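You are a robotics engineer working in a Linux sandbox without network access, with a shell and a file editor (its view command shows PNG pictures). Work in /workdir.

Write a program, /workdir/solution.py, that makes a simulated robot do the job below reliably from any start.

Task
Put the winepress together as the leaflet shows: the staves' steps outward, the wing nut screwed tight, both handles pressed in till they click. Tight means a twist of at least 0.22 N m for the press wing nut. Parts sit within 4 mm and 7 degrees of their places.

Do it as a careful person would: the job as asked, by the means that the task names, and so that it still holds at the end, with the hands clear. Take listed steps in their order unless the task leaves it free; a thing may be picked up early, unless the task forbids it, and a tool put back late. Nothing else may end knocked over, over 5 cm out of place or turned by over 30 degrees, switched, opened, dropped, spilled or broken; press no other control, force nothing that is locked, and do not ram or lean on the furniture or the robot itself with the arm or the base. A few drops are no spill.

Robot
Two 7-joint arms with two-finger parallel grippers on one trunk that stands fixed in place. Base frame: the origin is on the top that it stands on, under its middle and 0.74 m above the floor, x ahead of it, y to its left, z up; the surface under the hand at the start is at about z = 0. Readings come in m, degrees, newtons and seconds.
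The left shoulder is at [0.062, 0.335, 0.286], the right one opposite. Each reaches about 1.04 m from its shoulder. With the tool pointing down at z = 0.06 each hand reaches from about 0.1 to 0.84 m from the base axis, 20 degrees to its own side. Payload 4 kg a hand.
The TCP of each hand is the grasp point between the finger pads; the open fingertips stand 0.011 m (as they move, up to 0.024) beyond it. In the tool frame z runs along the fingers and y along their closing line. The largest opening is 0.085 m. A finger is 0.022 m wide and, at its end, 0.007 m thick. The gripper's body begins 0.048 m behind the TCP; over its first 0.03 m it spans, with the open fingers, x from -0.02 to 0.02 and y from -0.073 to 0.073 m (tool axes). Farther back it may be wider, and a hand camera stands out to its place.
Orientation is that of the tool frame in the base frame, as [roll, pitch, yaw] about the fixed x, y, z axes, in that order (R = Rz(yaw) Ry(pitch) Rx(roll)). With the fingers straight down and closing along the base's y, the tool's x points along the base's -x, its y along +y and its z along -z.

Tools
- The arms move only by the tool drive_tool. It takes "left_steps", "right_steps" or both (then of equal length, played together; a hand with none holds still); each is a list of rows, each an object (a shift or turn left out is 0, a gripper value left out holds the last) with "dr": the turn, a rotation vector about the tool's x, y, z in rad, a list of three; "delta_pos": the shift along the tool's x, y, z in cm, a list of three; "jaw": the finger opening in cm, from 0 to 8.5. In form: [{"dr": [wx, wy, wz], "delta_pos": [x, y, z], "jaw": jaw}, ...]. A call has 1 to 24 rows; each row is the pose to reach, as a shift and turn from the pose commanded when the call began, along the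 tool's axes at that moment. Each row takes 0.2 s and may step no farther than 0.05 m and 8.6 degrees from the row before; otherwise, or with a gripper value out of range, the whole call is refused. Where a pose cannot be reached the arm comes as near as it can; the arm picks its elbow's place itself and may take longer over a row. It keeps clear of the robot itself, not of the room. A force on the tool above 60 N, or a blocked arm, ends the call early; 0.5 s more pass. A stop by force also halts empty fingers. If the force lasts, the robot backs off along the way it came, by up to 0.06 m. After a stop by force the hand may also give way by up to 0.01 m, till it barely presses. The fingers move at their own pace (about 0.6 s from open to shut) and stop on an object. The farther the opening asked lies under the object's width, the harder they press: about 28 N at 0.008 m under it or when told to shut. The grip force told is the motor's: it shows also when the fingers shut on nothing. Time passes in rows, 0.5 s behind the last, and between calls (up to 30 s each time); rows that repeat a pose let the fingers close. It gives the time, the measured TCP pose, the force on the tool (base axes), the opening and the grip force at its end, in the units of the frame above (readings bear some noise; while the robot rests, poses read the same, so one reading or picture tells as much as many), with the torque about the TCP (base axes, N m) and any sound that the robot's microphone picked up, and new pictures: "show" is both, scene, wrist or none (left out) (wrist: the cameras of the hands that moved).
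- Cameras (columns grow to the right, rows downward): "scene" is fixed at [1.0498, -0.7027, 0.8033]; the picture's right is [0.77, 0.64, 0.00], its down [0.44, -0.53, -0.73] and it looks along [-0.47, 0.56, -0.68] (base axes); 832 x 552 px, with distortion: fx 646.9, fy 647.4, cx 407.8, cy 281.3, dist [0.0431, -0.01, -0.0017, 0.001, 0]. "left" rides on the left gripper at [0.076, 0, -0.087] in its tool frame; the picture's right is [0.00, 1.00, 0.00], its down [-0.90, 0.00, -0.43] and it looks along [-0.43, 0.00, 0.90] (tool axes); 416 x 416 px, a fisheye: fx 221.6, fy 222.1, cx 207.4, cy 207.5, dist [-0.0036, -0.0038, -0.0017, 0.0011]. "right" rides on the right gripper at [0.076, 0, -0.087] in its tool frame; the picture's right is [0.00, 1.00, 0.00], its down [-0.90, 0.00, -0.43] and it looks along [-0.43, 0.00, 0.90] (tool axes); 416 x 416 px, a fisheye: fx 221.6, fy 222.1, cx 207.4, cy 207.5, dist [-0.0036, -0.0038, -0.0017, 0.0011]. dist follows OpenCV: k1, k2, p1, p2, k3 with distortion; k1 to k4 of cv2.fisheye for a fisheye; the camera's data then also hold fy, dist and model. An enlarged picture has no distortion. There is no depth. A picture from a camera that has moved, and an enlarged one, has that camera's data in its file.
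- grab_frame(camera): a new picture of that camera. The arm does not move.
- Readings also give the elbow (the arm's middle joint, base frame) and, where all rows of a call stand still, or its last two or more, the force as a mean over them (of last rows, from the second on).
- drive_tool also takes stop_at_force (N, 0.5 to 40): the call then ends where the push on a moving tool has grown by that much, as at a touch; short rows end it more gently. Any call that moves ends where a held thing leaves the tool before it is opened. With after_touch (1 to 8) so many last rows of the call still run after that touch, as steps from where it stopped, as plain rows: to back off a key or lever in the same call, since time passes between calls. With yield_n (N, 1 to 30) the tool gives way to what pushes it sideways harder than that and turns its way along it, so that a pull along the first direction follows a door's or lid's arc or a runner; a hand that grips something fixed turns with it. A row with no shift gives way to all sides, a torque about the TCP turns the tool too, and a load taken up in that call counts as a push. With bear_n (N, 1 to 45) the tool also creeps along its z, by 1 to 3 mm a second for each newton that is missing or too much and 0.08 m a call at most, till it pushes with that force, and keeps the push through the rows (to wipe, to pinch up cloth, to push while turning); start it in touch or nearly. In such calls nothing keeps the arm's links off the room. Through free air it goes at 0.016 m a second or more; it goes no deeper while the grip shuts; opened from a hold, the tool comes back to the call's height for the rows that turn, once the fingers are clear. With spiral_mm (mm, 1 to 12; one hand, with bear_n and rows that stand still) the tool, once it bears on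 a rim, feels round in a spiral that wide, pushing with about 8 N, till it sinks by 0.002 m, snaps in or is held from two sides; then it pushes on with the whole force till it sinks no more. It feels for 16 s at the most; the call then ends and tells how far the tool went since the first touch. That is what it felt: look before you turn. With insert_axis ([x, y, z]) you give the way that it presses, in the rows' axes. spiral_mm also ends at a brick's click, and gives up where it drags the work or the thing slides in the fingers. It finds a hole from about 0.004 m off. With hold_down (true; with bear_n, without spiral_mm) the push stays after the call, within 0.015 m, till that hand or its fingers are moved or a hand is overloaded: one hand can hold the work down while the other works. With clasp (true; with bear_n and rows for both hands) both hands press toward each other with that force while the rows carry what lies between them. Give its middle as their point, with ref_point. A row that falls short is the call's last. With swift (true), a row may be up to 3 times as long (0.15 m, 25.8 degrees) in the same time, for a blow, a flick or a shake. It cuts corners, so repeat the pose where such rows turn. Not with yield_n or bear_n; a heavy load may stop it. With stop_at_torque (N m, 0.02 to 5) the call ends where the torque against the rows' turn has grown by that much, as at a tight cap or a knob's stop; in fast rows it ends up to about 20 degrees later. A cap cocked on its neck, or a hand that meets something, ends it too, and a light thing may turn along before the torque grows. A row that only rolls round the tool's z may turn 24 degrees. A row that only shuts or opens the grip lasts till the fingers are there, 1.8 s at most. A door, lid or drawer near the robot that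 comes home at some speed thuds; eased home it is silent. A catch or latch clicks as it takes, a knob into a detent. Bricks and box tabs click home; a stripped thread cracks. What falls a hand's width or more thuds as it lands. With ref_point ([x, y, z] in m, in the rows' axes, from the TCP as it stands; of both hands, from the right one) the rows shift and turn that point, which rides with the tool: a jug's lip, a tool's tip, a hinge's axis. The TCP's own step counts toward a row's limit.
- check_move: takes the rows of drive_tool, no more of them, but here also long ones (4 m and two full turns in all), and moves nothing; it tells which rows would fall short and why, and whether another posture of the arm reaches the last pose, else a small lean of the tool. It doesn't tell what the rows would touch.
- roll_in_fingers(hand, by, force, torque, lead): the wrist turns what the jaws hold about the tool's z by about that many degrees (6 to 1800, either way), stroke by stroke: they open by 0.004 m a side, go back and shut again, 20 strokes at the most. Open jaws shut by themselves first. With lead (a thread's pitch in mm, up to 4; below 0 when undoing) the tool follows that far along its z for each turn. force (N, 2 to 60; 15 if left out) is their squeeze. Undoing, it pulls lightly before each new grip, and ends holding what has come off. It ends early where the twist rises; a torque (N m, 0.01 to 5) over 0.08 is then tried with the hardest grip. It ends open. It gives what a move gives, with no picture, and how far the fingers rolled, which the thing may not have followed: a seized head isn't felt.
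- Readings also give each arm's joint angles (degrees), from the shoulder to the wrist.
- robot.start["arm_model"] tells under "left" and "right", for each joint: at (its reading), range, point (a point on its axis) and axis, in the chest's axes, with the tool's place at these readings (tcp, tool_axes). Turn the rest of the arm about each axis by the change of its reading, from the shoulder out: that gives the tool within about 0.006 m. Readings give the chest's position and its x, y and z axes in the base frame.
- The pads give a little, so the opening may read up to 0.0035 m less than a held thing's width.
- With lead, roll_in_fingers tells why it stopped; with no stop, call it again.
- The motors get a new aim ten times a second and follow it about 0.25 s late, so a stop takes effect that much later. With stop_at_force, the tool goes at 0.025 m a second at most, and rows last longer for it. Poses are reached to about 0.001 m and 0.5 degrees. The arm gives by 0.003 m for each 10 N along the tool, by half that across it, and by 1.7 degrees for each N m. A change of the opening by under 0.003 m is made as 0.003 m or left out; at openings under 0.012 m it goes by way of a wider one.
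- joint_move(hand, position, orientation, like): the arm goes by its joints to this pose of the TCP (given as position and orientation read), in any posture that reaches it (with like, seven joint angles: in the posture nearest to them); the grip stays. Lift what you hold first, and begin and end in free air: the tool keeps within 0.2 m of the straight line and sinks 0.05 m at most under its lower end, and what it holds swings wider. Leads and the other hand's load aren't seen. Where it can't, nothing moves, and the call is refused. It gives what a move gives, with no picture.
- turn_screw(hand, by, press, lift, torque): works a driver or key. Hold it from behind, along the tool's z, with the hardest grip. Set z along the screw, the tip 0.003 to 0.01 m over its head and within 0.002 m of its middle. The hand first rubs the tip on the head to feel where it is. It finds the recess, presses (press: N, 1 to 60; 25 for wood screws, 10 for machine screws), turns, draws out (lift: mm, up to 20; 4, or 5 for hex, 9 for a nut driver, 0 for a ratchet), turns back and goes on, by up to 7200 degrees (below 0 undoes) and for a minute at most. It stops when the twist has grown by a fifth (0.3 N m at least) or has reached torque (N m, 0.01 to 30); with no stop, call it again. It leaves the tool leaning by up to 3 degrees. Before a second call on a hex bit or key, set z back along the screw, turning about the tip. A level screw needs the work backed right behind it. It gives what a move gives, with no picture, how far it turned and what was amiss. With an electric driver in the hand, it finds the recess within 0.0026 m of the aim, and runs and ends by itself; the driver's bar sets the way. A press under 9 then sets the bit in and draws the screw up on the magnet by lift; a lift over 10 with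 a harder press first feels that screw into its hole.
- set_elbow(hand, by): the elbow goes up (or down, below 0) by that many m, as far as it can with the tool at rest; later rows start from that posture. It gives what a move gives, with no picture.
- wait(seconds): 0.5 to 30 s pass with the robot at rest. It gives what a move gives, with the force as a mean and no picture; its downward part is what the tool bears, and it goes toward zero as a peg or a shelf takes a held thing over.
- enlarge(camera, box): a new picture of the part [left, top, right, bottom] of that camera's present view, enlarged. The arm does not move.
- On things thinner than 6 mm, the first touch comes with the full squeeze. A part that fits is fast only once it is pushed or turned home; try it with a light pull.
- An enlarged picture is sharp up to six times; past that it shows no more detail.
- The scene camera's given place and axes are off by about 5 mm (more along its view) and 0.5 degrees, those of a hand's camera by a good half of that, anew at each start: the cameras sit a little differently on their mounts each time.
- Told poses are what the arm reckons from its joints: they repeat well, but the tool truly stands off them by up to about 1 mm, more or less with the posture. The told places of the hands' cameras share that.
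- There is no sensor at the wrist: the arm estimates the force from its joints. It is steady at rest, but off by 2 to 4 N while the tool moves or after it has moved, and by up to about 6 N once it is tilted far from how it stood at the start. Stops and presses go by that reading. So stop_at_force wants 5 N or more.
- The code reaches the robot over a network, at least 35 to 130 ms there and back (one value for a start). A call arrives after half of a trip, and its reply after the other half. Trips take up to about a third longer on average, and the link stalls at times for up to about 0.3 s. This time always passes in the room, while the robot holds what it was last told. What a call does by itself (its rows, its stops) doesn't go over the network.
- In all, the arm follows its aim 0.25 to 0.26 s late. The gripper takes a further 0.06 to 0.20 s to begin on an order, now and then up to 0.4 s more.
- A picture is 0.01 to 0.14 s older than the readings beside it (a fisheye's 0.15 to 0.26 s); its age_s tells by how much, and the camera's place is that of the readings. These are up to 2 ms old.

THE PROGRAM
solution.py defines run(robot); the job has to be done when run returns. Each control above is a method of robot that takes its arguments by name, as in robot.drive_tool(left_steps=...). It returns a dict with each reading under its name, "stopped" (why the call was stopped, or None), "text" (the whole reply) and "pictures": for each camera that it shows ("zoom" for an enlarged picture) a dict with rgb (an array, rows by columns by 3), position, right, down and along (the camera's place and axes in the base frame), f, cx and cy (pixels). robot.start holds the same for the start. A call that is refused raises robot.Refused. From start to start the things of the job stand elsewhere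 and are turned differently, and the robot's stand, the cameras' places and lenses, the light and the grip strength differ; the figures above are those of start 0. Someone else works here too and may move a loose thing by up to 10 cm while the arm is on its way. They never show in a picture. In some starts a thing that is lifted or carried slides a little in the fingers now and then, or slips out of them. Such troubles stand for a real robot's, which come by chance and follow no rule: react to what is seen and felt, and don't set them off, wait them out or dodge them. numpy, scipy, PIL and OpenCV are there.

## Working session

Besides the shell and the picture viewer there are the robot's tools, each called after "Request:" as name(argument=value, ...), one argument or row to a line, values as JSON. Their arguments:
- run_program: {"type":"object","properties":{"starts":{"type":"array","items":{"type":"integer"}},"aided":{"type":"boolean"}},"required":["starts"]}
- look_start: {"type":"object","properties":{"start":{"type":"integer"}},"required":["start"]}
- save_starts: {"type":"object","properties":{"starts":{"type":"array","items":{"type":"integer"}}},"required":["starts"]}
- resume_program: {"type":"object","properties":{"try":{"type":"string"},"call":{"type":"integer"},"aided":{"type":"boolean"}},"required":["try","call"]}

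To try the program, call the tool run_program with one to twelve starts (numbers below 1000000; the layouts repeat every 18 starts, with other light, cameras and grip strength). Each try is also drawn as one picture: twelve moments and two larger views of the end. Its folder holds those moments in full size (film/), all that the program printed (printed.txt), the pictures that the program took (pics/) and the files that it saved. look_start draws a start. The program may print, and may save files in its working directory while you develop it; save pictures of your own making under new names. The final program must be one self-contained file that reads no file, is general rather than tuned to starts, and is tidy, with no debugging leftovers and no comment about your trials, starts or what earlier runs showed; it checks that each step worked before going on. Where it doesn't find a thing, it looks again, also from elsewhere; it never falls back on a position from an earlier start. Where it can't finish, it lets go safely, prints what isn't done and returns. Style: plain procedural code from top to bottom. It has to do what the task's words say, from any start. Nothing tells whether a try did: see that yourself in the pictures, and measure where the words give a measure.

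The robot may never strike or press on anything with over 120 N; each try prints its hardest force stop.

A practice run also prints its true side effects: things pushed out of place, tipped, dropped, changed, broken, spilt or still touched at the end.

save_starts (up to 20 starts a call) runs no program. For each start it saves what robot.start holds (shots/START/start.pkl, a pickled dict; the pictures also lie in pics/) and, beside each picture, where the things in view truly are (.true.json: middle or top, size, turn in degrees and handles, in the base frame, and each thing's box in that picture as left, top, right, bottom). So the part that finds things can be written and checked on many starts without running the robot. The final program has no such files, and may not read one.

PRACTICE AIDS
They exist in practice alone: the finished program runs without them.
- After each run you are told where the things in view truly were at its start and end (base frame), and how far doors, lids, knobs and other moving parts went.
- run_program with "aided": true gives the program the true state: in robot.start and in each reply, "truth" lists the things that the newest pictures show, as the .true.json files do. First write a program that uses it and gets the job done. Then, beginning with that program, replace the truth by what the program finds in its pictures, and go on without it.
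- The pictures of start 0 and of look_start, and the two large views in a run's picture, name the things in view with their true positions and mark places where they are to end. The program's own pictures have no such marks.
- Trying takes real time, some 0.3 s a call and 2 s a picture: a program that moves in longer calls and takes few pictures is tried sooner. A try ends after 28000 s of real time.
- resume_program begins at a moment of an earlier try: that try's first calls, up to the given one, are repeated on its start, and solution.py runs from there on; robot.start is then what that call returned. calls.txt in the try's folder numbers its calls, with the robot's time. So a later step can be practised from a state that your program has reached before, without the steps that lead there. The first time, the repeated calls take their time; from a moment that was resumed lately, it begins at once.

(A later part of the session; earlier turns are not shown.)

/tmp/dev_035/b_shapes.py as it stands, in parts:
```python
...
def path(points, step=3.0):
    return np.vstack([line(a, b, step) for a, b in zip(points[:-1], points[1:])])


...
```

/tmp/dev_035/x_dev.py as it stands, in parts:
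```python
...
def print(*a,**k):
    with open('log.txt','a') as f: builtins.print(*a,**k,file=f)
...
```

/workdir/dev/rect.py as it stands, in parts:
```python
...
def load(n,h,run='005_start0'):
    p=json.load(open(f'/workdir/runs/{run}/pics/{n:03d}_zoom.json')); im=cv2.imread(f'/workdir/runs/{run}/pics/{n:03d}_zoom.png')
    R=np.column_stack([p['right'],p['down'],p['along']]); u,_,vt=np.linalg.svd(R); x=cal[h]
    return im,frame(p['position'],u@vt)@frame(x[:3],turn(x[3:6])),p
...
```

Request:
run_program(
  starts=[36,37,38,39,40,41,42,43,44,45],
)

```text
start 36: the program ran to its end; ended at 1107 s after 773 calls; force stops 0; side effects: none; picture: runs/035_start36/film.png
truly, at the start (base frame, m): winepress stand middle [0.525, -0.076, 0.088], turned -119.0 degrees; oak stave middle [0.685, -0.467, 0.058], turned 0.0 degrees; oak stave middle [0.685, -0.411, 0.058], turned 0.0 degrees; oak stave middle [0.685, -0.355, 0.058], turned 0.0 degrees; oak stave middle [0.685, -0.299, 0.058], turned 0.0 degrees; oak stave middle [0.685, -0.243, 0.058], turned 0.0 degrees; oak stave middle [0.615, -0.467, 0.058], turned 0.0 degrees; oak stave middle [0.615, -0.411, 0.058], turned 0.0 degrees; oak stave middle [0.615, -0.355, 0.058], turned 0.0 degrees; oak stave middle [0.615, -0.299, 0.058], turned 0.0 degrees; oak stave middle [0.615, -0.243, 0.058], turned 0.0 degrees; press plate middle [0.459, -0.47, 0.031], turned -175.0 degrees; press block middle [0.487, -0.382, 0.021], turned 106.0 degrees; press block middle [0.515, -0.257, 0.021], turned 90.0 degrees; thrust collar middle [0.417, -0.289, 0.013], turned 126.0 degrees; wide hoop middle [0.651, 0.173, 0.015], turned 87.0 degrees
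truly, at the end (base frame, m): winepress stand middle [0.525, -0.076, 0.088], turned -119.0 degrees; oak stave middle [0.482, -0.103, 0.086], turned -156.0 degrees; oak stave middle [0.505, -0.129, 0.086], turned -118.0 degrees; oak stave middle [0.539, -0.135, 0.086], turned -83.0 degrees; oak stave middle [0.526, -0.025, 0.086], turned 97.0 degrees; oak stave middle [0.559, -0.032, 0.086], turned 61.0 degrees; oak stave middle [0.478, -0.069, 0.086], turned 168.0 degrees; oak stave middle [0.494, -0.039, 0.086], turned 133.0 degrees; oak stave middle [0.57, -0.121, 0.086], turned -47.0 degrees; oak stave middle [0.587, -0.091, 0.086], turned -11.0 degrees; oak stave middle [0.583, -0.057, 0.086], turned 25.0 degrees; press plate middle [0.532, -0.081, 0.077], turned -139.0 degrees; press block middle [0.533, -0.08, 0.136], turned 151.0 degrees; press block middle [0.533, -0.08, 0.111], turned 61.0 degrees; thrust collar middle [0.532, -0.08, 0.153], turned 96.0 degrees; wide hoop middle [0.532, -0.08, 0.083], turned 61.0 degrees

start 37: the program ran to its end; ended at 1089 s after 782 calls; force stops 0; side effects: none; picture: runs/035_start37/film.png
truly, at the start (base frame, m): winepress stand middle [0.5, -0.012, 0.088], turned -89.0 degrees; oak stave middle [0.685, -0.417, 0.058], turned 0.0 degrees; oak stave middle [0.685, -0.361, 0.058], turned 0.0 degrees; oak stave middle [0.685, -0.305, 0.058], turned 0.0 degrees; oak stave middle [0.685, -0.249, 0.058], turned 0.0 degrees; oak stave middle [0.685, -0.193, 0.058], turned 0.0 degrees; oak stave middle [0.615, -0.417, 0.058], turned 0.0 degrees; oak stave middle [0.615, -0.361, 0.058], turned 0.0 degrees; oak stave middle [0.615, -0.305, 0.058], turned 0.0 degrees; oak stave middle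 [0.615, -0.249, 0.058], turned 0.0 degrees; oak stave middle [0.615, -0.193, 0.058], turned 0.0 degrees; press plate middle [0.475, -0.387, 0.031], turned 90.0 degrees; press block middle [0.525, -0.258, 0.021], turned -92.0 degrees; press block middle [0.476, -0.151, 0.018], turned 116.0 degrees; thrust collar middle [0.456, -0.278, 0.013], turned 126.0 degrees; wide hoop middle [0.659, 0.244, 0.015], turned 5.0 degrees
truly, at the end (base frame, m): winepress stand middle [0.5, -0.012, 0.088], turned -89.0 degrees; oak stave middle [0.456, -0.03, 0.086], turned -159.0 degrees; oak stave middle [0.477, -0.057, 0.086], turned -125.0 degrees; oak stave middle [0.509, -0.067, 0.086], turned -89.0 degrees; oak stave middle [0.542, -0.055, 0.086], turned -53.0 degrees; oak stave middle [0.54, 0.034, 0.086], turned 55.0 degrees; oak stave middle [0.455, 0.005, 0.086], turned 164.0 degrees; oak stave middle [0.474, 0.033, 0.086], turned 128.0 degrees; oak stave middle [0.506, 0.044, 0.086], turned 91.0 degrees; oak stave middle [0.561, -0.027, 0.086], turned -17.0 degrees; oak stave middle [0.56, 0.007, 0.086], turned 20.0 degrees; press plate middle [0.509, -0.011, 0.077], turned 133.0 degrees; press block middle [0.509, -0.011, 0.111], turned -86.0 degrees; press block middle [0.509, -0.011, 0.136], turned -176.0 degrees; thrust collar middle [0.509, -0.011, 0.153], turned -144.0 degrees; wide hoop middle [0.507, -0.011, 0.083], turned -89.0 degrees

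start 38: the program ran to its end; ended at 1143 s after 788 calls; force stops 0; side effects: none; picture: runs/035_start38/film.png
truly, at the start (base frame, m): winepress stand middle [0.521, 0.005, 0.088], turned -84.0 degrees; oak stave middle [0.585, -0.417, 0.058], turned 0.0 degrees; oak stave middle [0.585, -0.361, 0.058], turned 0.0 degrees; oak stave middle [0.585, -0.305, 0.058], turned 0.0 degrees; oak stave middle [0.585, -0.249, 0.058], turned 0.0 degrees; oak stave middle [0.585, -0.193, 0.058], turned 0.0 degrees; oak stave middle [0.515, -0.417, 0.058], turned 0.0 degrees; oak stave middle [0.515, -0.361, 0.058], turned 0.0 degrees; oak stave middle [0.515, -0.305, 0.058], turned 0.0 degrees; oak stave middle [0.515, -0.249, 0.058], turned 0.0 degrees; oak stave middle [0.515, -0.193, 0.058], turned 0.0 degrees; press plate middle [0.375, -0.387, 0.031], turned 90.0 degrees; press block middle [0.415, -0.285, 0.021], turned 90.0 degrees; press block middle [0.408, -0.147, 0.017], turned -92.0 degrees; thrust collar middle [0.268, -0.276, 0.005], turned -81.0 degrees; wide hoop middle [0.549, 0.231, 0.015], turned 89.0 degrees
truly, at the end (base frame, m): winepress stand middle [0.521, 0.005, 0.088], turned -84.0 degrees; oak stave middle [0.479, -0.016, 0.086], turned -157.0 degrees; oak stave middle [0.476, 0.018, 0.086], turned 168.0 degrees; oak stave middle [0.493, 0.047, 0.086], turned 131.0 degrees; oak stave middle [0.524, 0.061, 0.086], turned 96.0 degrees; oak stave middle [0.558, 0.054, 0.086], turned 61.0 degrees; oak stave middle [0.502, -0.042, 0.086], turned -120.0 degrees; oak stave middle [0.536, -0.049, 0.086], turned -85.0 degrees; oak stave middle [0.567, -0.035, 0.086], turned -49.0 degrees; oak stave middle [0.584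, -0.005, 0.086], turned -12.0 degrees; oak stave middle [0.58, 0.029, 0.086], turned 24.0 degrees; press plate middle [0.53, 0.006, 0.077], turned 100.0 degrees; press block middle [0.531, 0.006, 0.111], turned 95.0 degrees; press block middle [0.53, 0.006, 0.136], turned -85.0 degrees; thrust collar middle [0.53, 0.007, 0.153], turned -165.0 degrees; wide hoop middle [0.531, 0.007, 0.083], turned 96.0 degrees

start 39: the program ran to its end; ended at 1652 s after 699 calls; force stops 2, the hardest at 60 N; side effects: none; picture: runs/035_start39/film.png
truly, at the start (base frame, m): winepress stand middle [0.442, 0.008, 0.088], turned 87.0 degrees; oak stave middle [0.635, -0.417, 0.058], turned 0.0 degrees; oak stave middle [0.635, -0.361, 0.058], turned 0.0 degrees; oak stave middle [0.635, -0.305, 0.058], turned 0.0 degrees; oak stave middle [0.635, -0.249, 0.058], turned 0.0 degrees; oak stave middle [0.635, -0.193, 0.058], turned 0.0 degrees; oak stave middle [0.565, -0.417, 0.058], turned 0.0 degrees; oak stave middle [0.565, -0.361, 0.058], turned 0.0 degrees; oak stave middle [0.565, -0.305, 0.058], turned 0.0 degrees; oak stave middle [0.565, -0.249, 0.058], turned 0.0 degrees; oak stave middle [0.565, -0.193, 0.058], turned 0.0 degrees; press plate middle [0.433, -0.407, 0.031], turned 33.0 degrees; press block middle [0.508, -0.295, 0.021], turned -16.0 degrees; press block middle [0.465, -0.207, 0.021], turned 90.0 degrees; thrust collar middle [0.313, -0.268, 0.005], turned 170.0 degrees; wide hoop middle [0.597, 0.227, 0.015], turned 91.0 degrees
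truly, at the end (base frame, m): winepress stand middle [0.442, 0.008, 0.088], turned 87.0 degrees; oak stave middle [0.512, -0.057, 0.009], turned -139.0 degrees; oak stave middle [0.38, -0.006, 0.086], turned -165.0 degrees; oak stave middle [0.431, -0.047, 0.086], turned -92.0 degrees; oak stave middle [0.464, -0.038, 0.086], turned -56.0 degrees; oak stave middle [0.485, -0.011, 0.086], turned -21.0 degrees; oak stave middle [0.468, 0.052, 0.086], turned 51.0 degrees; oak stave middle [0.382, 0.028, 0.086], turned 159.0 degrees; oak stave middle [0.403, 0.055, 0.086], turned 123.0 degrees; oak stave middle [0.436, 0.064, 0.086], turned 88.0 degrees; oak stave middle [0.486, 0.023, 0.086], turned 15.0 degrees; press plate middle [0.433, -0.407, 0.031], turned 33.0 degrees; press block middle [0.508, -0.295, 0.021], turned -16.0 degrees; press block middle [0.465, -0.207, 0.021], turned 90.0 degrees; thrust collar middle [0.313, -0.268, 0.005], turned 170.0 degrees; wide hoop middle [0.597, 0.227, 0.015], turned 91.0 degrees
Trying again: the stave slipped out of the fingers.
Trying again: the stave slipped out of the fingers.
Trying again: the stave is not where it was seen.
Trying again: the fingers met something on their way to the stave.
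Trying again: the stave is not where it was seen.
Trying again: the fingers met something on their way to the stave.
Trying again: the left arm was stopped: stopped in row 10 (left hand): the force on the tool passed its limit at 60 N (the readings are from after the stop); the commanded pose is now the measured one.
Trying again: the fingers met something on their way to the stave.
Trying again: the stave is not where it was seen.
Trying again: the fingers met something on their way to the stave.
Trying again: the fingers met something on their way to the stave.
Trying again: the left arm was stopped: stopped in row 10 (left hand): the force on the tool passed its limit at 60 N (the readings are from after the stop); the commanded pose is now the measured one.
Trying again: the fingers met something on their way to the stave.
Stopped: the stave could not be fitted. Not done: stave, wide hoop, narrow hoop, press plate, press block, press block, thrust collar, wing nut, handle, handle.

start 40: the program ran to its end; ended at 1128 s after 762 calls; force stops 0; side effects: none; picture: runs/035_start40/film.png
truly, at the start (base frame, m): winepress stand middle [0.562, 0.081, 0.088], turned -155.0 degrees; oak stave middle [0.685, -0.317, 0.058], turned 0.0 degrees; oak stave middle [0.685, -0.261, 0.058], turned 0.0 degrees; oak stave middle [0.685, -0.205, 0.058], turned 0.0 degrees; oak stave middle [0.685, -0.149, 0.058], turned 0.0 degrees; oak stave middle [0.685, -0.093, 0.058], turned 0.0 degrees; oak stave middle [0.615, -0.317, 0.058], turned 0.0 degrees; oak stave middle [0.615, -0.261, 0.058], turned 0.0 degrees; oak stave middle [0.615, -0.205, 0.058], turned 0.0 degrees; oak stave middle [0.615, -0.149, 0.058], turned 0.0 degrees; oak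 stave middle [0.615, -0.093, 0.058], turned 0.0 degrees; press plate middle [0.457, -0.315, 0.031], turned 103.0 degrees; press block middle [0.537, -0.181, 0.021], turned 104.0 degrees; press block middle [0.515, -0.107, 0.021], turned 90.0 degrees; thrust collar middle [0.439, -0.215, 0.013], turned -151.0 degrees; wide hoop middle [0.66, 0.368, 0.015], turned -99.0 degrees
truly, at the end (base frame, m): winepress stand middle [0.562, 0.081, 0.088], turned -155.0 degrees; oak stave middle [0.538, 0.025, 0.086], turned -119.0 degrees; oak stave middle [0.56, 0.128, 0.086], turned 97.0 degrees; oak stave middle [0.572, 0.018, 0.086], turned -83.0 degrees; oak stave middle [0.604, 0.032, 0.086], turned -46.0 degrees; oak stave middle [0.515, 0.05, 0.086], turned -156.0 degrees; oak stave middle [0.617, 0.096, 0.086], turned 25.0 degrees; oak stave middle [0.512, 0.084, 0.086], turned 169.0 degrees; oak stave middle [0.529, 0.114, 0.086], turned 134.0 degrees; oak stave middle [0.593, 0.121, 0.086], turned 62.0 degrees; oak stave middle [0.621, 0.062, 0.086], turned -12.0 degrees; press plate middle [0.567, 0.073, 0.077], turned 96.0 degrees; press block middle [0.566, 0.073, 0.136], turned -66.0 degrees; press block middle [0.566, 0.074, 0.111], turned -156.0 degrees; thrust collar middle [0.566, 0.073, 0.153], turned -114.0 degrees; wide hoop middle [0.566, 0.073, 0.083], turned -154.0 degrees

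start 41: the program ran to its end; ended at 972 s after 750 calls; force stops 0; side effects: none; picture: runs/035_start41/film.png
truly, at the start (base frame, m): winepress stand middle [0.596, -0.021, 0.088], turned 118.0 degrees; oak stave middle [0.631, -0.42, 0.058], turned 0.0 degrees; oak stave middle [0.631, -0.364, 0.058], turned 0.0 degrees; oak stave middle [0.631, -0.308, 0.058], turned 0.0 degrees; oak stave middle [0.631, -0.252, 0.058], turned 0.0 degrees; oak stave middle [0.631, -0.196, 0.058], turned 0.0 degrees; oak stave middle [0.561, -0.42, 0.058], turned 0.0 degrees; oak stave middle [0.561, -0.364, 0.058], turned 0.0 degrees; oak stave middle [0.561, -0.308, 0.058], turned 0.0 degrees; oak stave middle [0.561, -0.252, 0.058], turned 0.0 degrees; oak stave middle [0.561, -0.196, 0.058], turned 0.0 degrees; press plate middle [0.412, -0.409, 0.031], turned 157.0 degrees; press block middle [0.438, -0.284, 0.021], turned -167.0 degrees; press block middle [0.403, -0.181, 0.021], turned 27.0 degrees; thrust collar middle [0.372, -0.292, 0.013], turned -129.0 degrees; wide hoop middle [0.599, 0.228, 0.015], turned 92.0 degrees
truly, at the end (base frame, m): winepress stand middle [0.596, -0.021, 0.088], turned 118.0 degrees; oak stave middle [0.55, -0.065, 0.086], turned -134.0 degrees; oak stave middle [0.534, -0.034, 0.086], turned -170.0 degrees; oak stave middle [0.538, 0.0, 0.086], turned 154.0 degrees; oak stave middle [0.596, 0.03, 0.086], turned 82.0 degrees; oak stave middle [0.643, -0.016, 0.086], turned 10.0 degrees; oak stave middle [0.627, 0.015, 0.086], turned 46.0 degrees; oak stave middle [0.58, -0.08, 0.086], turned -98.0 degrees; oak stave middle [0.614, -0.074, 0.086], turned -62.0 degrees; oak stave middle [0.562, 0.024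, 0.086], turned 118.0 degrees; oak stave middle [0.638, -0.049, 0.086], turned -25.0 degrees; press plate middle [0.589, -0.025, 0.077], turned -173.0 degrees; press block middle [0.588, -0.025, 0.136], turned -153.0 degrees; press block middle [0.588, -0.025, 0.111], turned 27.0 degrees; thrust collar middle [0.588, -0.024, 0.153], turned -11.0 degrees; wide hoop middle [0.589, -0.025, 0.083], turned 118.0 degrees

start 42: the program ran to its end; ended at 1086 s after 765 calls; force stops 0; side effects: none; picture: runs/035_start42/film.png
truly, at the start (base frame, m): winepress stand middle [0.55, -0.018, 0.088], turned -152.0 degrees; oak stave middle [0.685, -0.415, 0.058], turned 1.0 degrees; oak stave middle [0.684, -0.359, 0.058], turned 1.0 degrees; oak stave middle [0.683, -0.303, 0.058], turned 1.0 degrees; oak stave middle [0.682, -0.247, 0.058], turned 1.0 degrees; oak stave middle [0.681, -0.191, 0.058], turned 1.0 degrees; oak stave middle [0.615, -0.416, 0.058], turned 1.0 degrees; oak stave middle [0.614, -0.36, 0.058], turned 1.0 degrees; oak stave middle [0.613, -0.304, 0.058], turned 1.0 degrees; oak stave middle [0.612, -0.249, 0.058], turned 1.0 degrees; oak stave middle [0.611, -0.193, 0.058], turned 1.0 degrees; press plate middle [0.475, -0.389, 0.031], turned 91.0 degrees; press block middle [0.566, -0.277, 0.021], turned 97.0 degrees; press block middle [0.512, -0.208, 0.021], turned 91.0 degrees; thrust collar middle [0.424, -0.29, 0.013], turned -150.0 degrees; wide hoop middle [0.645, 0.22, 0.015], turned 90.0 degrees
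truly, at the end (base frame, m): winepress stand middle [0.55, -0.018, 0.088], turned -152.0 degrees; oak stave middle [0.505, -0.052, 0.086], turned -153.0 degrees; oak stave middle [0.499, -0.018, 0.086], turned 171.0 degrees; oak stave middle [0.515, 0.013, 0.086], turned 135.0 degrees; oak stave middle [0.545, 0.029, 0.086], turned 100.0 degrees; oak stave middle [0.579, 0.024, 0.086], turned 64.0 degrees; oak stave middle [0.53, -0.076, 0.086], turned -116.0 degrees; oak stave middle [0.563, -0.08, 0.086], turned -80.0 degrees; oak stave middle [0.594, -0.065, 0.086], turned -44.0 degrees; oak stave middle [0.609, -0.034, 0.086], turned -8.0 degrees; oak stave middle [0.604, 0.0, 0.086], turned 28.0 degrees; press plate middle [0.554, -0.026, 0.077], turned 114.0 degrees; press block middle [0.555, -0.026, 0.136], turned 117.0 degrees; press block middle [0.554, -0.026, 0.111], turned 116.0 degrees; thrust collar middle [0.554, -0.026, 0.153], turned -148.0 degrees; wide hoop middle [0.554, -0.026, 0.083], turned -153.0 degrees

start 43: the program ran to its end; ended at 1083 s after 773 calls; force stops 0; side effects: none; picture: runs/035_start43/film.png
truly, at the start (base frame, m): winepress stand middle [0.434, -0.01, 0.088], turned 81.0 degrees; oak stave middle [0.585, -0.417, 0.058], turned 0.0 degrees; oak stave middle [0.585, -0.361, 0.058], turned 0.0 degrees; oak stave middle [0.585, -0.305, 0.058], turned 0.0 degrees; oak stave middle [0.585, -0.249, 0.058], turned 0.0 degrees; oak stave middle [0.585, -0.193, 0.058], turned 0.0 degrees; oak stave middle [0.515, -0.417, 0.058], turned 0.0 degrees; oak stave middle [0.515, -0.361, 0.058], turned 0.0 degrees; oak stave middle [0.515, -0.305, 0.058], turned 0.0 degrees; oak stave middle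 [0.515, -0.249, 0.058], turned 0.0 degrees; oak stave middle [0.515, -0.193, 0.058], turned 0.0 degrees; press plate middle [0.36, -0.381, 0.031], turned -29.0 degrees; press block middle [0.415, -0.285, 0.021], turned 90.0 degrees; press block middle [0.406, -0.18, 0.021], turned -21.0 degrees; thrust collar middle [0.313, -0.223, 0.013], turned -116.0 degrees; wide hoop middle [0.545, 0.22, 0.015], turned 90.0 degrees
truly, at the end (base frame, m): winepress stand middle [0.434, -0.01, 0.088], turned 81.0 degrees; oak stave middle [0.386, -0.048, 0.086], turned -134.0 degrees; oak stave middle [0.371, -0.017, 0.086], turned -173.0 degrees; oak stave middle [0.417, -0.064, 0.086], turned -99.0 degrees; oak stave middle [0.451, -0.058, 0.086], turned -63.0 degrees; oak stave middle [0.435, 0.046, 0.086], turned 80.0 degrees; oak stave middle [0.465, 0.03, 0.086], turned 45.0 degrees; oak stave middle [0.376, 0.016, 0.086], turned 153.0 degrees; oak stave middle [0.401, 0.041, 0.086], turned 116.0 degrees; oak stave middle [0.475, -0.034, 0.086], turned -28.0 degrees; oak stave middle [0.481, -0.001, 0.086], turned 9.0 degrees; press plate middle [0.426, -0.009, 0.077], turned -7.0 degrees; press block middle [0.425, -0.008, 0.136], turned 171.0 degrees; press block middle [0.426, -0.009, 0.111], turned -11.0 degrees; thrust collar middle [0.425, -0.008, 0.153], turned -78.0 degrees; wide hoop middle [0.426, -0.008, 0.083], turned 82.0 degrees

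start 44: the program ran to its end; ended at 1159 s after 802 calls; force stops 0; side effects: none; picture: runs/035_start44/film.png
truly, at the start (base frame, m): winepress stand middle [0.567, -0.008, 0.088], turned 11.0 degrees; oak stave middle [0.635, -0.417, 0.058], turned 0.0 degrees; oak stave middle [0.635, -0.361, 0.058], turned 0.0 degrees; oak stave middle [0.635, -0.305, 0.058], turned 0.0 degrees; oak stave middle [0.635, -0.249, 0.058], turned 0.0 degrees; oak stave middle [0.635, -0.193, 0.058], turned 0.0 degrees; oak stave middle [0.565, -0.417, 0.058], turned 0.0 degrees; oak stave middle [0.565, -0.361, 0.058], turned 0.0 degrees; oak stave middle [0.565, -0.305, 0.058], turned 0.0 degrees; oak stave middle [0.565, -0.249, 0.058], turned 0.0 degrees; oak stave middle [0.565, -0.193, 0.058], turned 0.0 degrees; press plate middle [0.425, -0.387, 0.031], turned 90.0 degrees; press block middle [0.5, -0.283, 0.021], turned -18.0 degrees; press block middle [0.465, -0.207, 0.021], turned 90.0 degrees; thrust collar middle [0.4, -0.215, 0.013], turned -152.0 degrees; wide hoop middle [0.625, 0.219, 0.015], turned 16.0 degrees
truly, at the end (base frame, m): winepress stand middle [0.567, -0.008, 0.088], turned 11.0 degrees; oak stave middle [0.527, -0.04, 0.086], turned -133.0 degrees; oak stave middle [0.511, -0.01, 0.086], turned -169.0 degrees; oak stave middle [0.515, 0.024, 0.086], turned 154.0 degrees; oak stave middle [0.538, 0.049, 0.086], turned 119.0 degrees; oak stave middle [0.572, 0.056, 0.086], turned 83.0 degrees; oak stave middle [0.603, 0.041, 0.086], turned 46.0 degrees; oak stave middle [0.558, -0.055, 0.086], turned -98.0 degrees; oak stave middle [0.592, -0.048, 0.086], turned -61.0 degrees; oak stave middle [0.616, -0.023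, 0.086], turned -25.0 degrees; oak stave middle [0.62, 0.011, 0.086], turned 11.0 degrees; press plate middle [0.565, 0.0, 0.077], turned 165.0 degrees; press block middle [0.566, 0.001, 0.136], turned 11.0 degrees; press block middle [0.566, 0.001, 0.111], turned 100.0 degrees; thrust collar middle [0.565, 0.001, 0.153], turned -145.0 degrees; wide hoop middle [0.565, 0.001, 0.083], turned 11.0 degrees
Trying again: the press plate slipped out of the fingers.
Trying again: the press plate slipped out of the fingers.
Trying again: the press plate slipped out of the fingers.

start 45: the program ran to its end; ended at 2134 s after 1284 calls; force stops 0; side effects: none; picture: runs/035_start45/film.png
truly, at the start (base frame, m): winepress stand middle [0.528, -0.058, 0.088], turned -178.0 degrees; oak stave middle [0.685, -0.467, 0.058], turned 0.0 degrees; oak stave middle [0.685, -0.411, 0.058], turned 0.0 degrees; oak stave middle [0.685, -0.355, 0.058], turned 0.0 degrees; oak stave middle [0.685, -0.299, 0.058], turned 0.0 degrees; oak stave middle [0.685, -0.243, 0.058], turned 0.0 degrees; oak stave middle [0.615, -0.467, 0.058], turned 0.0 degrees; oak stave middle [0.615, -0.411, 0.058], turned 0.0 degrees; oak stave middle [0.615, -0.355, 0.058], turned 0.0 degrees; oak stave middle [0.615, -0.299, 0.058], turned 0.0 degrees; oak stave middle [0.615, -0.243, 0.058], turned 0.0 degrees; press plate middle [0.475, -0.437, 0.031], turned 90.0 degrees; press block middle [0.527, -0.298, 0.021], turned 155.0 degrees; press block middle [0.52, -0.206, 0.018], turned 90.0 degrees; thrust collar middle [0.406, -0.263, 0.013], turned -18.0 degrees; wide hoop middle [0.629, 0.185, 0.015], turned -91.0 degrees
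truly, at the end (base frame, m): winepress stand middle [0.528, -0.058, 0.088], turned -178.0 degrees; oak stave middle [0.475, -0.067, 0.086], turned -178.0 degrees; oak stave middle [0.486, -0.098, 0.086], turned -142.0 degrees; oak stave middle [0.512, -0.117, 0.087], turned -106.0 degrees; oak stave middle [0.547, -0.116, 0.086], turned -70.0 degrees; oak stave middle [0.572, -0.097, 0.087], turned -34.0 degrees; oak stave middle [0.571, -0.033, 0.086], turned 38.0 degrees; oak stave middle [0.545, -0.015, 0.087], turned 74.0 degrees; oak stave middle [0.485, -0.036, 0.086], turned 146.0 degrees; oak stave middle [0.51, -0.016, 0.086], turned 110.0 degrees; oak stave middle [0.582, -0.065, 0.086], turned 2.0 degrees; press plate middle [0.529, -0.067, 0.077], turned 96.0 degrees; press block middle [0.467, -0.355, 0.021], turned 170.0 degrees; press block middle [0.52, -0.206, 0.018], turned 90.0 degrees; thrust collar middle [0.406, -0.263, 0.013], turned -18.0 degrees; wide hoop middle [0.527, -0.066, 0.079], turned 1.0 degrees
Trying again: the rack may have moved.
Trying again: the stave slipped out of the fingers.
Trying again: the stave would not go in.
Trying again: the stave would not go in.
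Trying again: the stave would not go in.
Trying again: the stave would not go in.
Trying again: the stave slipped out of the fingers.
Trying again: the fingers missed the stave.
Trying again: the fingers missed the stave.
Trying again: the stave would not go in.
Trying again: the stave is not seated.
Trying again: the stave is not where it was seen.
Trying again: the stave slipped out of the fingers.
Trying again: the press is not where it was.
Trying again: the press is not where it was.
Trying again: the press is not where it was.
Trying again: the press is not where it was.
Trying again: the press is not where it was.
Trying again: the press is not where it was.
Trying again: the press is not where it was.
Trying again: the press is not where it was.
Trying again: the press block slipped out of the fingers.
Trying again: the press is not where it was.
Trying again: the press is not where it was.
Trying again: the press is not where it was.
Stopped: the press block could not be fitted. Not done: press block, press block, thrust collar, wing nut, handle, handle.
```

```bash
cd /workdir/runs; for k in 36 37 38 39 40 41 42 43 44 45; do echo $k $(ls -l --time-style=+%T 035_start$k/calls.txt | awk '{print $6}') $(ls 035_start$k/pics | wc -l); done; ls 035_start39 035_start39/film; ls 035_start39/pics | head -8;  awk '/Mem:/{if($3>m)m=$3}END{print m}' /tmp/mem.log; head -5 035_start39/calls.txt; cat 035_start39/pics/$(ls 035_start39/pics | grep json | tail -1)
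```

```text
36 00:00:00 496
37 00:00:00 506
38 00:00:00 514
39 00:00:00 658
40 00:00:00 496
41 00:00:00 498
42 00:00:00 496
43 00:00:00 504
44 00:00:00 564
45 00:00:00 994
035_start39:
calls.txt
film
film.png
pics
printed.txt
solution.py

035_start39/film:
00_0s.png
01_52s.png
02_97s.png
03_157s.png
04_248s.png
05_384s.png
06_634s.png
07_800s.png
08_996s.png
09_1177s.png
10_1474s.png
11_1652s.png
000_left.json
000_left.png
000_right.json
000_right.png
000_scene.json
000_scene.png
007_left.json
007_left.png
2541
1 1.6 s drive_tool
2 3.2 s drive_tool
3 11.2 s joint_move
4 19.7 s joint_move
5 19.8 s grab_frame
{"position": [0.636, -0.2552, 0.156], "right": [-0.8519, -0.5237, 0.0027], "down": [-0.2792, 0.4585, 0.8437], "along": [-0.443, 0.7181, -0.5368], "f": 666.7, "cx": 215.8, "cy": 212.9, "age_s": 0.221}
```

View /workdir/runs/035_start39/film.png

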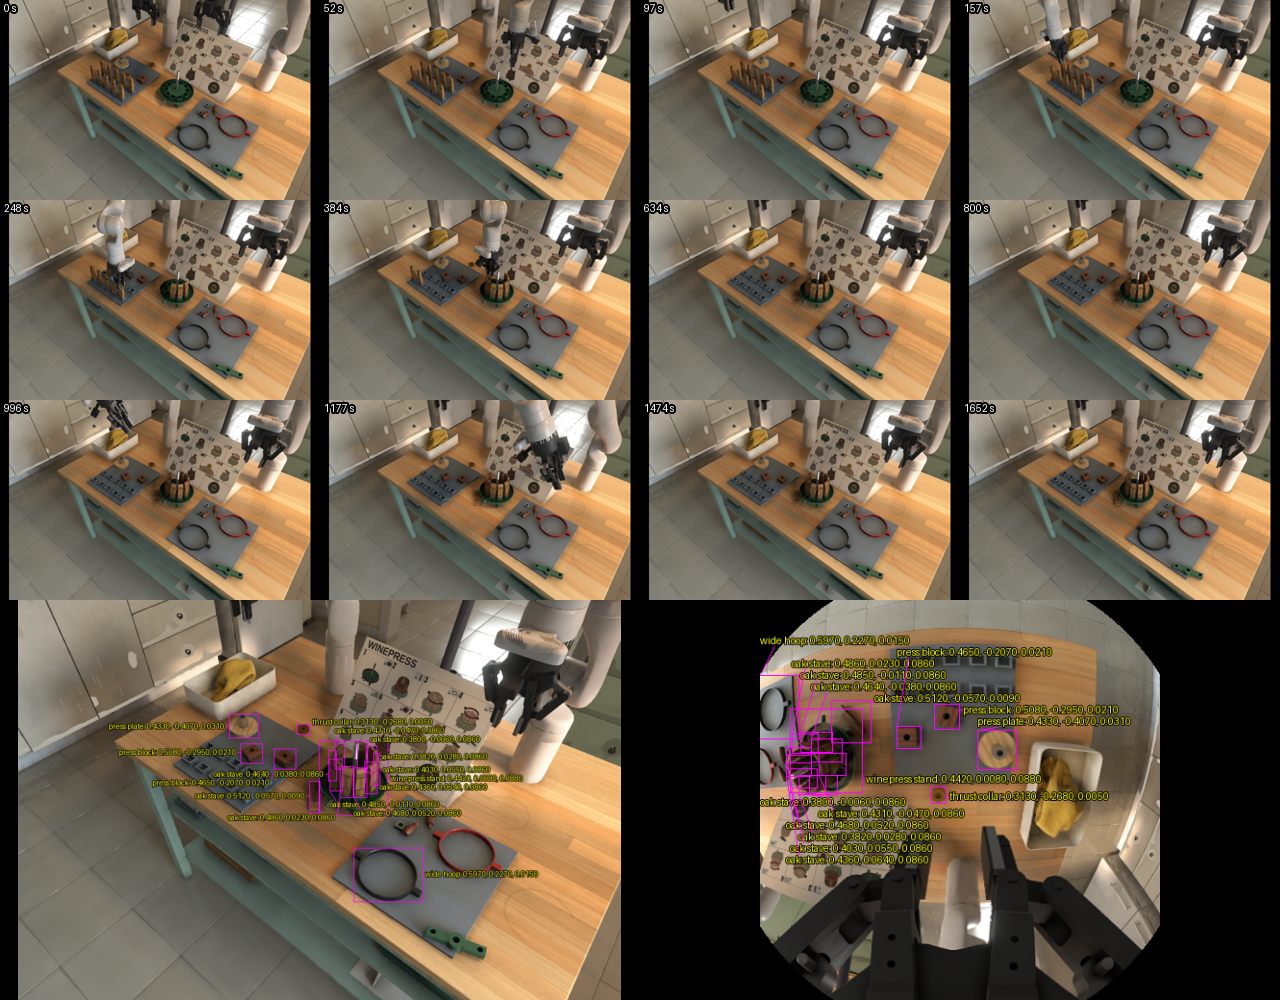

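View /workdir/runs/035_start45/film.png

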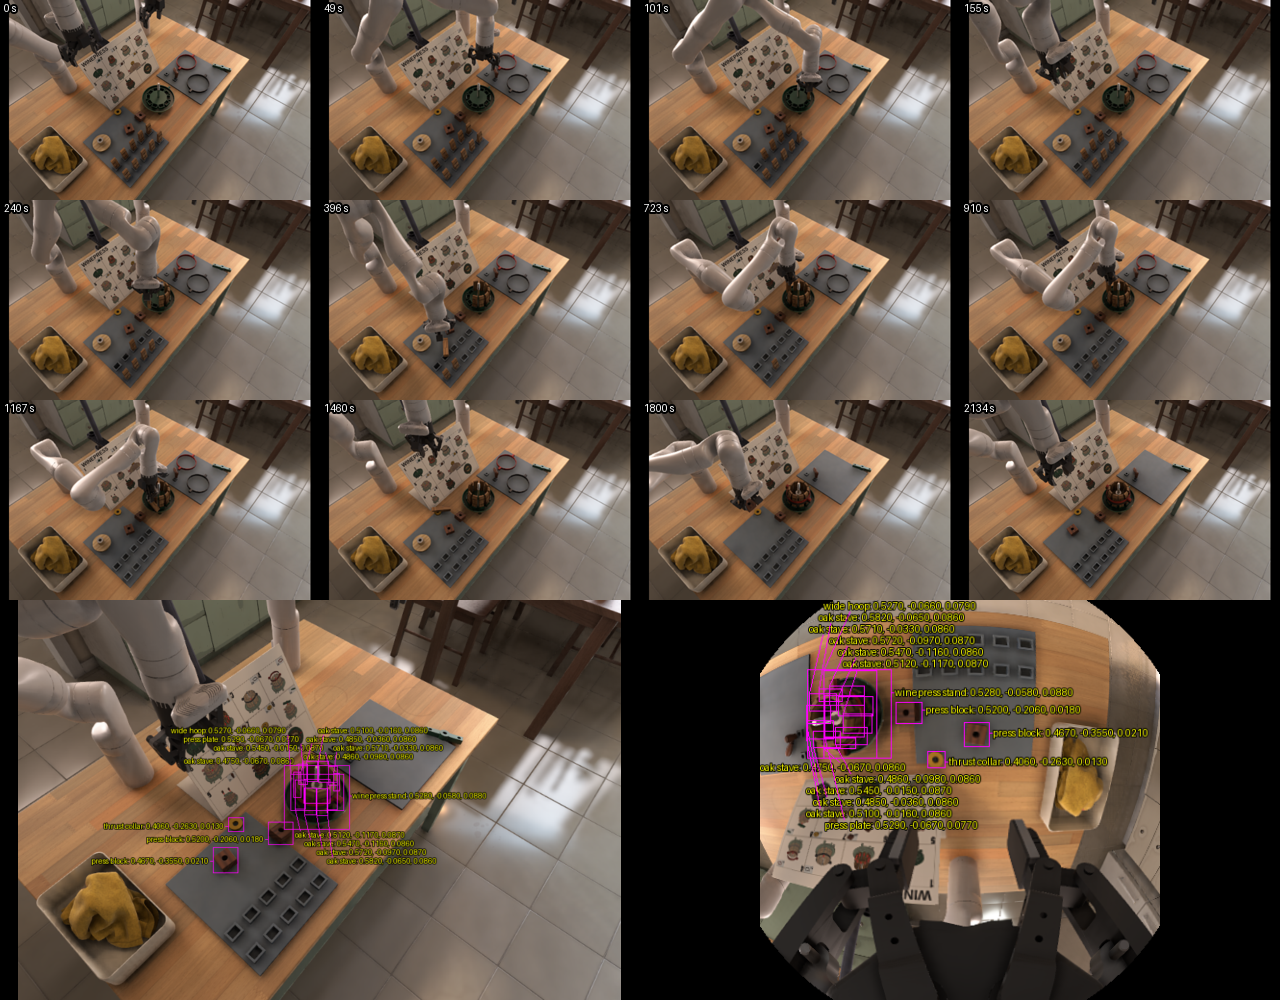

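```bash
cd /workdir/runs; cat > /tmp/mo.py <<'EOF'
import sys,cv2,numpy as np,glob,os,json
d,lo,hi=sys.argv[1],int(sys.argv[2]),int(sys.argv[3]); step=int(sys.argv[4]) if len(sys.argv)>4 else 1; S=int(sys.argv[5]) if len(sys.argv)>5 else 220
fs=sorted((int(os.path.basename(f).split('_')[0]),f) for f in glob.glob(d+'/pics/*.png'))
fs=[x for x in fs if lo<=x[0]<=hi][::step]; N=1760//S
ims=[]
for n,f in fs:
    im=cv2.resize(cv2.imread(f),(S,S),interpolation=cv2.INTER_AREA); cv2.putText(im,str(n),(3,16),0,.55,(0,255,255),2); ims.append(im)
while len(ims)%N: ims.append(ims[0]*0)
cv2.imwrite('/workdir/pics/m.png',np.vstack([np.hstack(ims[i:i+N]) for i in range(0,len(ims),N)]))
print(len(fs))
EOF
ls 035_start39/pics | grep png | sed -n '95,330p' | tr '\n' ' ' | sed 's/_zoom.png//g;s/.png//g'; awk '$3=="s"{printf "%s:%d%s ",$1,$2,substr($4,1,1)}' 035_start39/calls.txt | cut -c2400-6500
```

```text
229 233 240 241 245 246 248 249 255 256 259 265 266 274 275 277 278 283 284 289 295 296 300 301 303 304 310 311 314 320 321 328 329 331 332 337 338 341 348 349 357 358 359 360 361 362 364 365 366 367 369 370 371 372 373 377 381 386 389 394 395 396 397 398 399 400 401 403 404 405 406 407 408 410 413 417 423 426 434 435 436 437_left 438_right 439_scene 440 441 442 443 444 445 446 447 448 449 450 451 452 453 454 455 458 461 464 470 474 475 476 477 479 480 481 482 483 484 485 486 488 489 490 493 497 502 506 513 514 515 519 523 528 531 541 542 543 546 550 555 558 569 570 571 572_left 573_right 574_scene 575 576 577 578 579 580 581 582 583 584 585 586 587 588 589 590 593 596 599 602 607 612 613 614 615 616 617 618 619 620 621 622 623 625 626 627 630 634 639 642 650 651 652 655 659 664 667 675 676 677 680 684 689 692 702 703 704 705_left 706_right 707_scene 708 709 710 711 712 713 714 715 716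 717 718 719 720 721 722 723 724 725 726 727 728 729 730 731 732 733 734 736 739 743 748 751 86:403d 287:404d 288:406d 289:408d 290:410d 291:411e 292:411e 293:412d 294:412e 295:413e 296:414d 297:416d 298:418d 299:419d 300:419e 301:419e 302:423d 303:424d 304:424e 305:426d 306:427d 307:429d 308:430d 309:432d 310:432e 311:432e 312:434d 313:435d 314:438d 315:439d 316:441d 317:443d 318:444d 319:444e 320:445e 321:445e 322:445e 323:445e 324:459e 325:459e 326:474e 327:474e 328:485e 329:485e 330:494e 331:494e 332:495e 333:495e 334:509d 335:511d 336:511e 337:513d 338:518d 339:519d 340:519e 341:521d 342:526d 343:527d 344:528d 345:529e 346:531d 347:532d 348:533e 349:567d 350:570d 351:571d 352:571e 353:571e 354:571e 355:572e 356:572e 357:585e 358:585e 359:597e 360:597e 361:609e 362:609e 363:621e 364:621e 365:634e 366:634e 367:649d 368:653d 369:653e 370:654d 371:659d 372:660d 373:660e 374:662d 375:667d 376:669d 377:670d 378:670e 379:672d 380:674d 381:674e 382:708d 383:710d 384:711d 385:714d 386:717d 387:718d 388:718e 389:718e 390:718e 391:719g 392:719g 393:719g 394:725e 395:726e 396:727e 397:727e 398:729e 399:730e 400:732e 401:732e 402:734e 403:734e 404:735e 405:735e 406:737e 407:737e 408:739e 409:739e 410:743d 411:745d 412:745e 413:748d 414:749d 415:749e 416:752d 417:753d 418:753e 419:754d 420:759d 421:761d 422:762d 423:762e 424:794d 425:798d 426:799d 427:799e 428:799e 429:799e 430:800e 431:800e 432:813e 433:813e 434:821e 435:821e 436:835e 437:836e 438:848e 439:848e 440:855e 441:855e 442:870d 443:873d 444:873e 445:874d 446:879d 447:880d 448:880e 449:882d 450:887d 451:889d 452:890d 453:890e 454:892d 455:894d 456:894e 457:928d 458:929d 459:931d 460:934d 461:936d 462:937d 463:937e 464:937e 465:937e 466:940d 467:942d 468:942e 469:943d 470:948d 471:950d 472:950e 473:951d 474:957d 475:958d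 476:959d 477:959e 478:962d 479:963d 480:963e 481:996d 482:999d 483:1000d 484:1003d 485:1006d 486:1008d 487:1011d 488:1012d 489:1013e 490:1013e 491:1013e 492:1015d 493:1018d 494:1018e 495:1019d 496:1024d 497:1025d 498:1025e 499:1027d 500:1032d 501:1034d 502:1035d 503:1035e 504:1037d 505:1039d 506:1039e 507:1071d 508:1075d 509:1076d 510:1079d 511:1081d 512:1083d 513:1085d 514:1088d 515:1089d 516:1089e 517:1089e 518:1089e 519:1090g 520:1090g 521:1090g 522:1099e 523:1099e 524:1101e 525:1101e 526:1103e 527:1104e 528:1106e 529:1106e 530:1108e 531:1108e 532:1110e 533:1110e 534:1112e 535:1112e 536:1114e 537:1114e 538:1119d 539:1121d 540:1121e 541:1127d 542:1128d 543:1128e 544:1131d 545:1132d 546:1132e 547:1135d 548:1136d 549:1136e 550:1137d 551:1142d 552:1144d 553:1145d 554:1145e 555:1177d 556:1181d 557:1182d 558:1182e 559:1182e 560:1182e 561:1182e 562:1183e 563:1198e 564:1198e 565:1214e 566:1214e 567:1228e 568:1228e 569:1242e 570:1242e 571:1255e 572:1255e 573:1272d 574:1274d 575:1274e 576:1275d 577:1280d 578:1281d 579:1281e 580:1283d 581:1288d 582:1290d 583:1291d 584:1291e 585:1293d 586:1295d 587:1295e 588:1329d 589:1331d 590:1332d 591:1335d 592:1338d 593:1339d 594:1339e 595:1339e 596:1339e 597:1342d 598:1344d 599:1344e 600:1345d 601:1350d 602:1351d 603:1352e 604:1353d 605:1358d 606:1360d 607:1361d 608:1361e 609:1364d 610:1365d 611:1365e 612:1400d 613:1401d 614:1402d 615:1405d 616:1407d 617:1408d 618:1409e 619:1409e 620:1409e 621:1411d 622:1414d 623:1414e 624:1415d 625:1420d 626:1421d 627:1421e 628:1423d 629:1428d 630:1430d 631:1431d 632:1431e 633:1433d 634:1435d 635:1435e 636:1468d 637:1472d 638:1473d 639:1477d 640:1479d 641:1482d 642:1485d 643:1486d 644:1486e 645:1486e 646:1486e 647:1487g 648:1487g 649:1487g 650:1495e 651:1495e 652:1496e 653:1496e 654:1499e 655:1499e 656:1501e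 657:1501e 658:1503e 659:1503e 660:1505e 661:1505e 662:1506e 663:1507e 664:1508e 665:1508e 666:1510e 667:1510e 668:1524e 669:1524e 670:1533e 671:1533e 672:1547e 673:1548e 674:1561e 675:1561e 676:1568e 677:1568e 678:1584d 679:1586d 680:1586e 681:1587d 682:1592d 683:1594d 684:1594e 685:1595d 686:1601d 687:1602d 688:1603d 689:1603e 690:1606d 691:1607d 692:1607e 693:1638d 694:1643d 695:1644d 696:1645d 697:1648d 698:1651d 699:1652d 
```

```bash
cd /workdir/runs; python3 /tmp/mo.py 035_start39 337 476 1 220
```

```text
72
```

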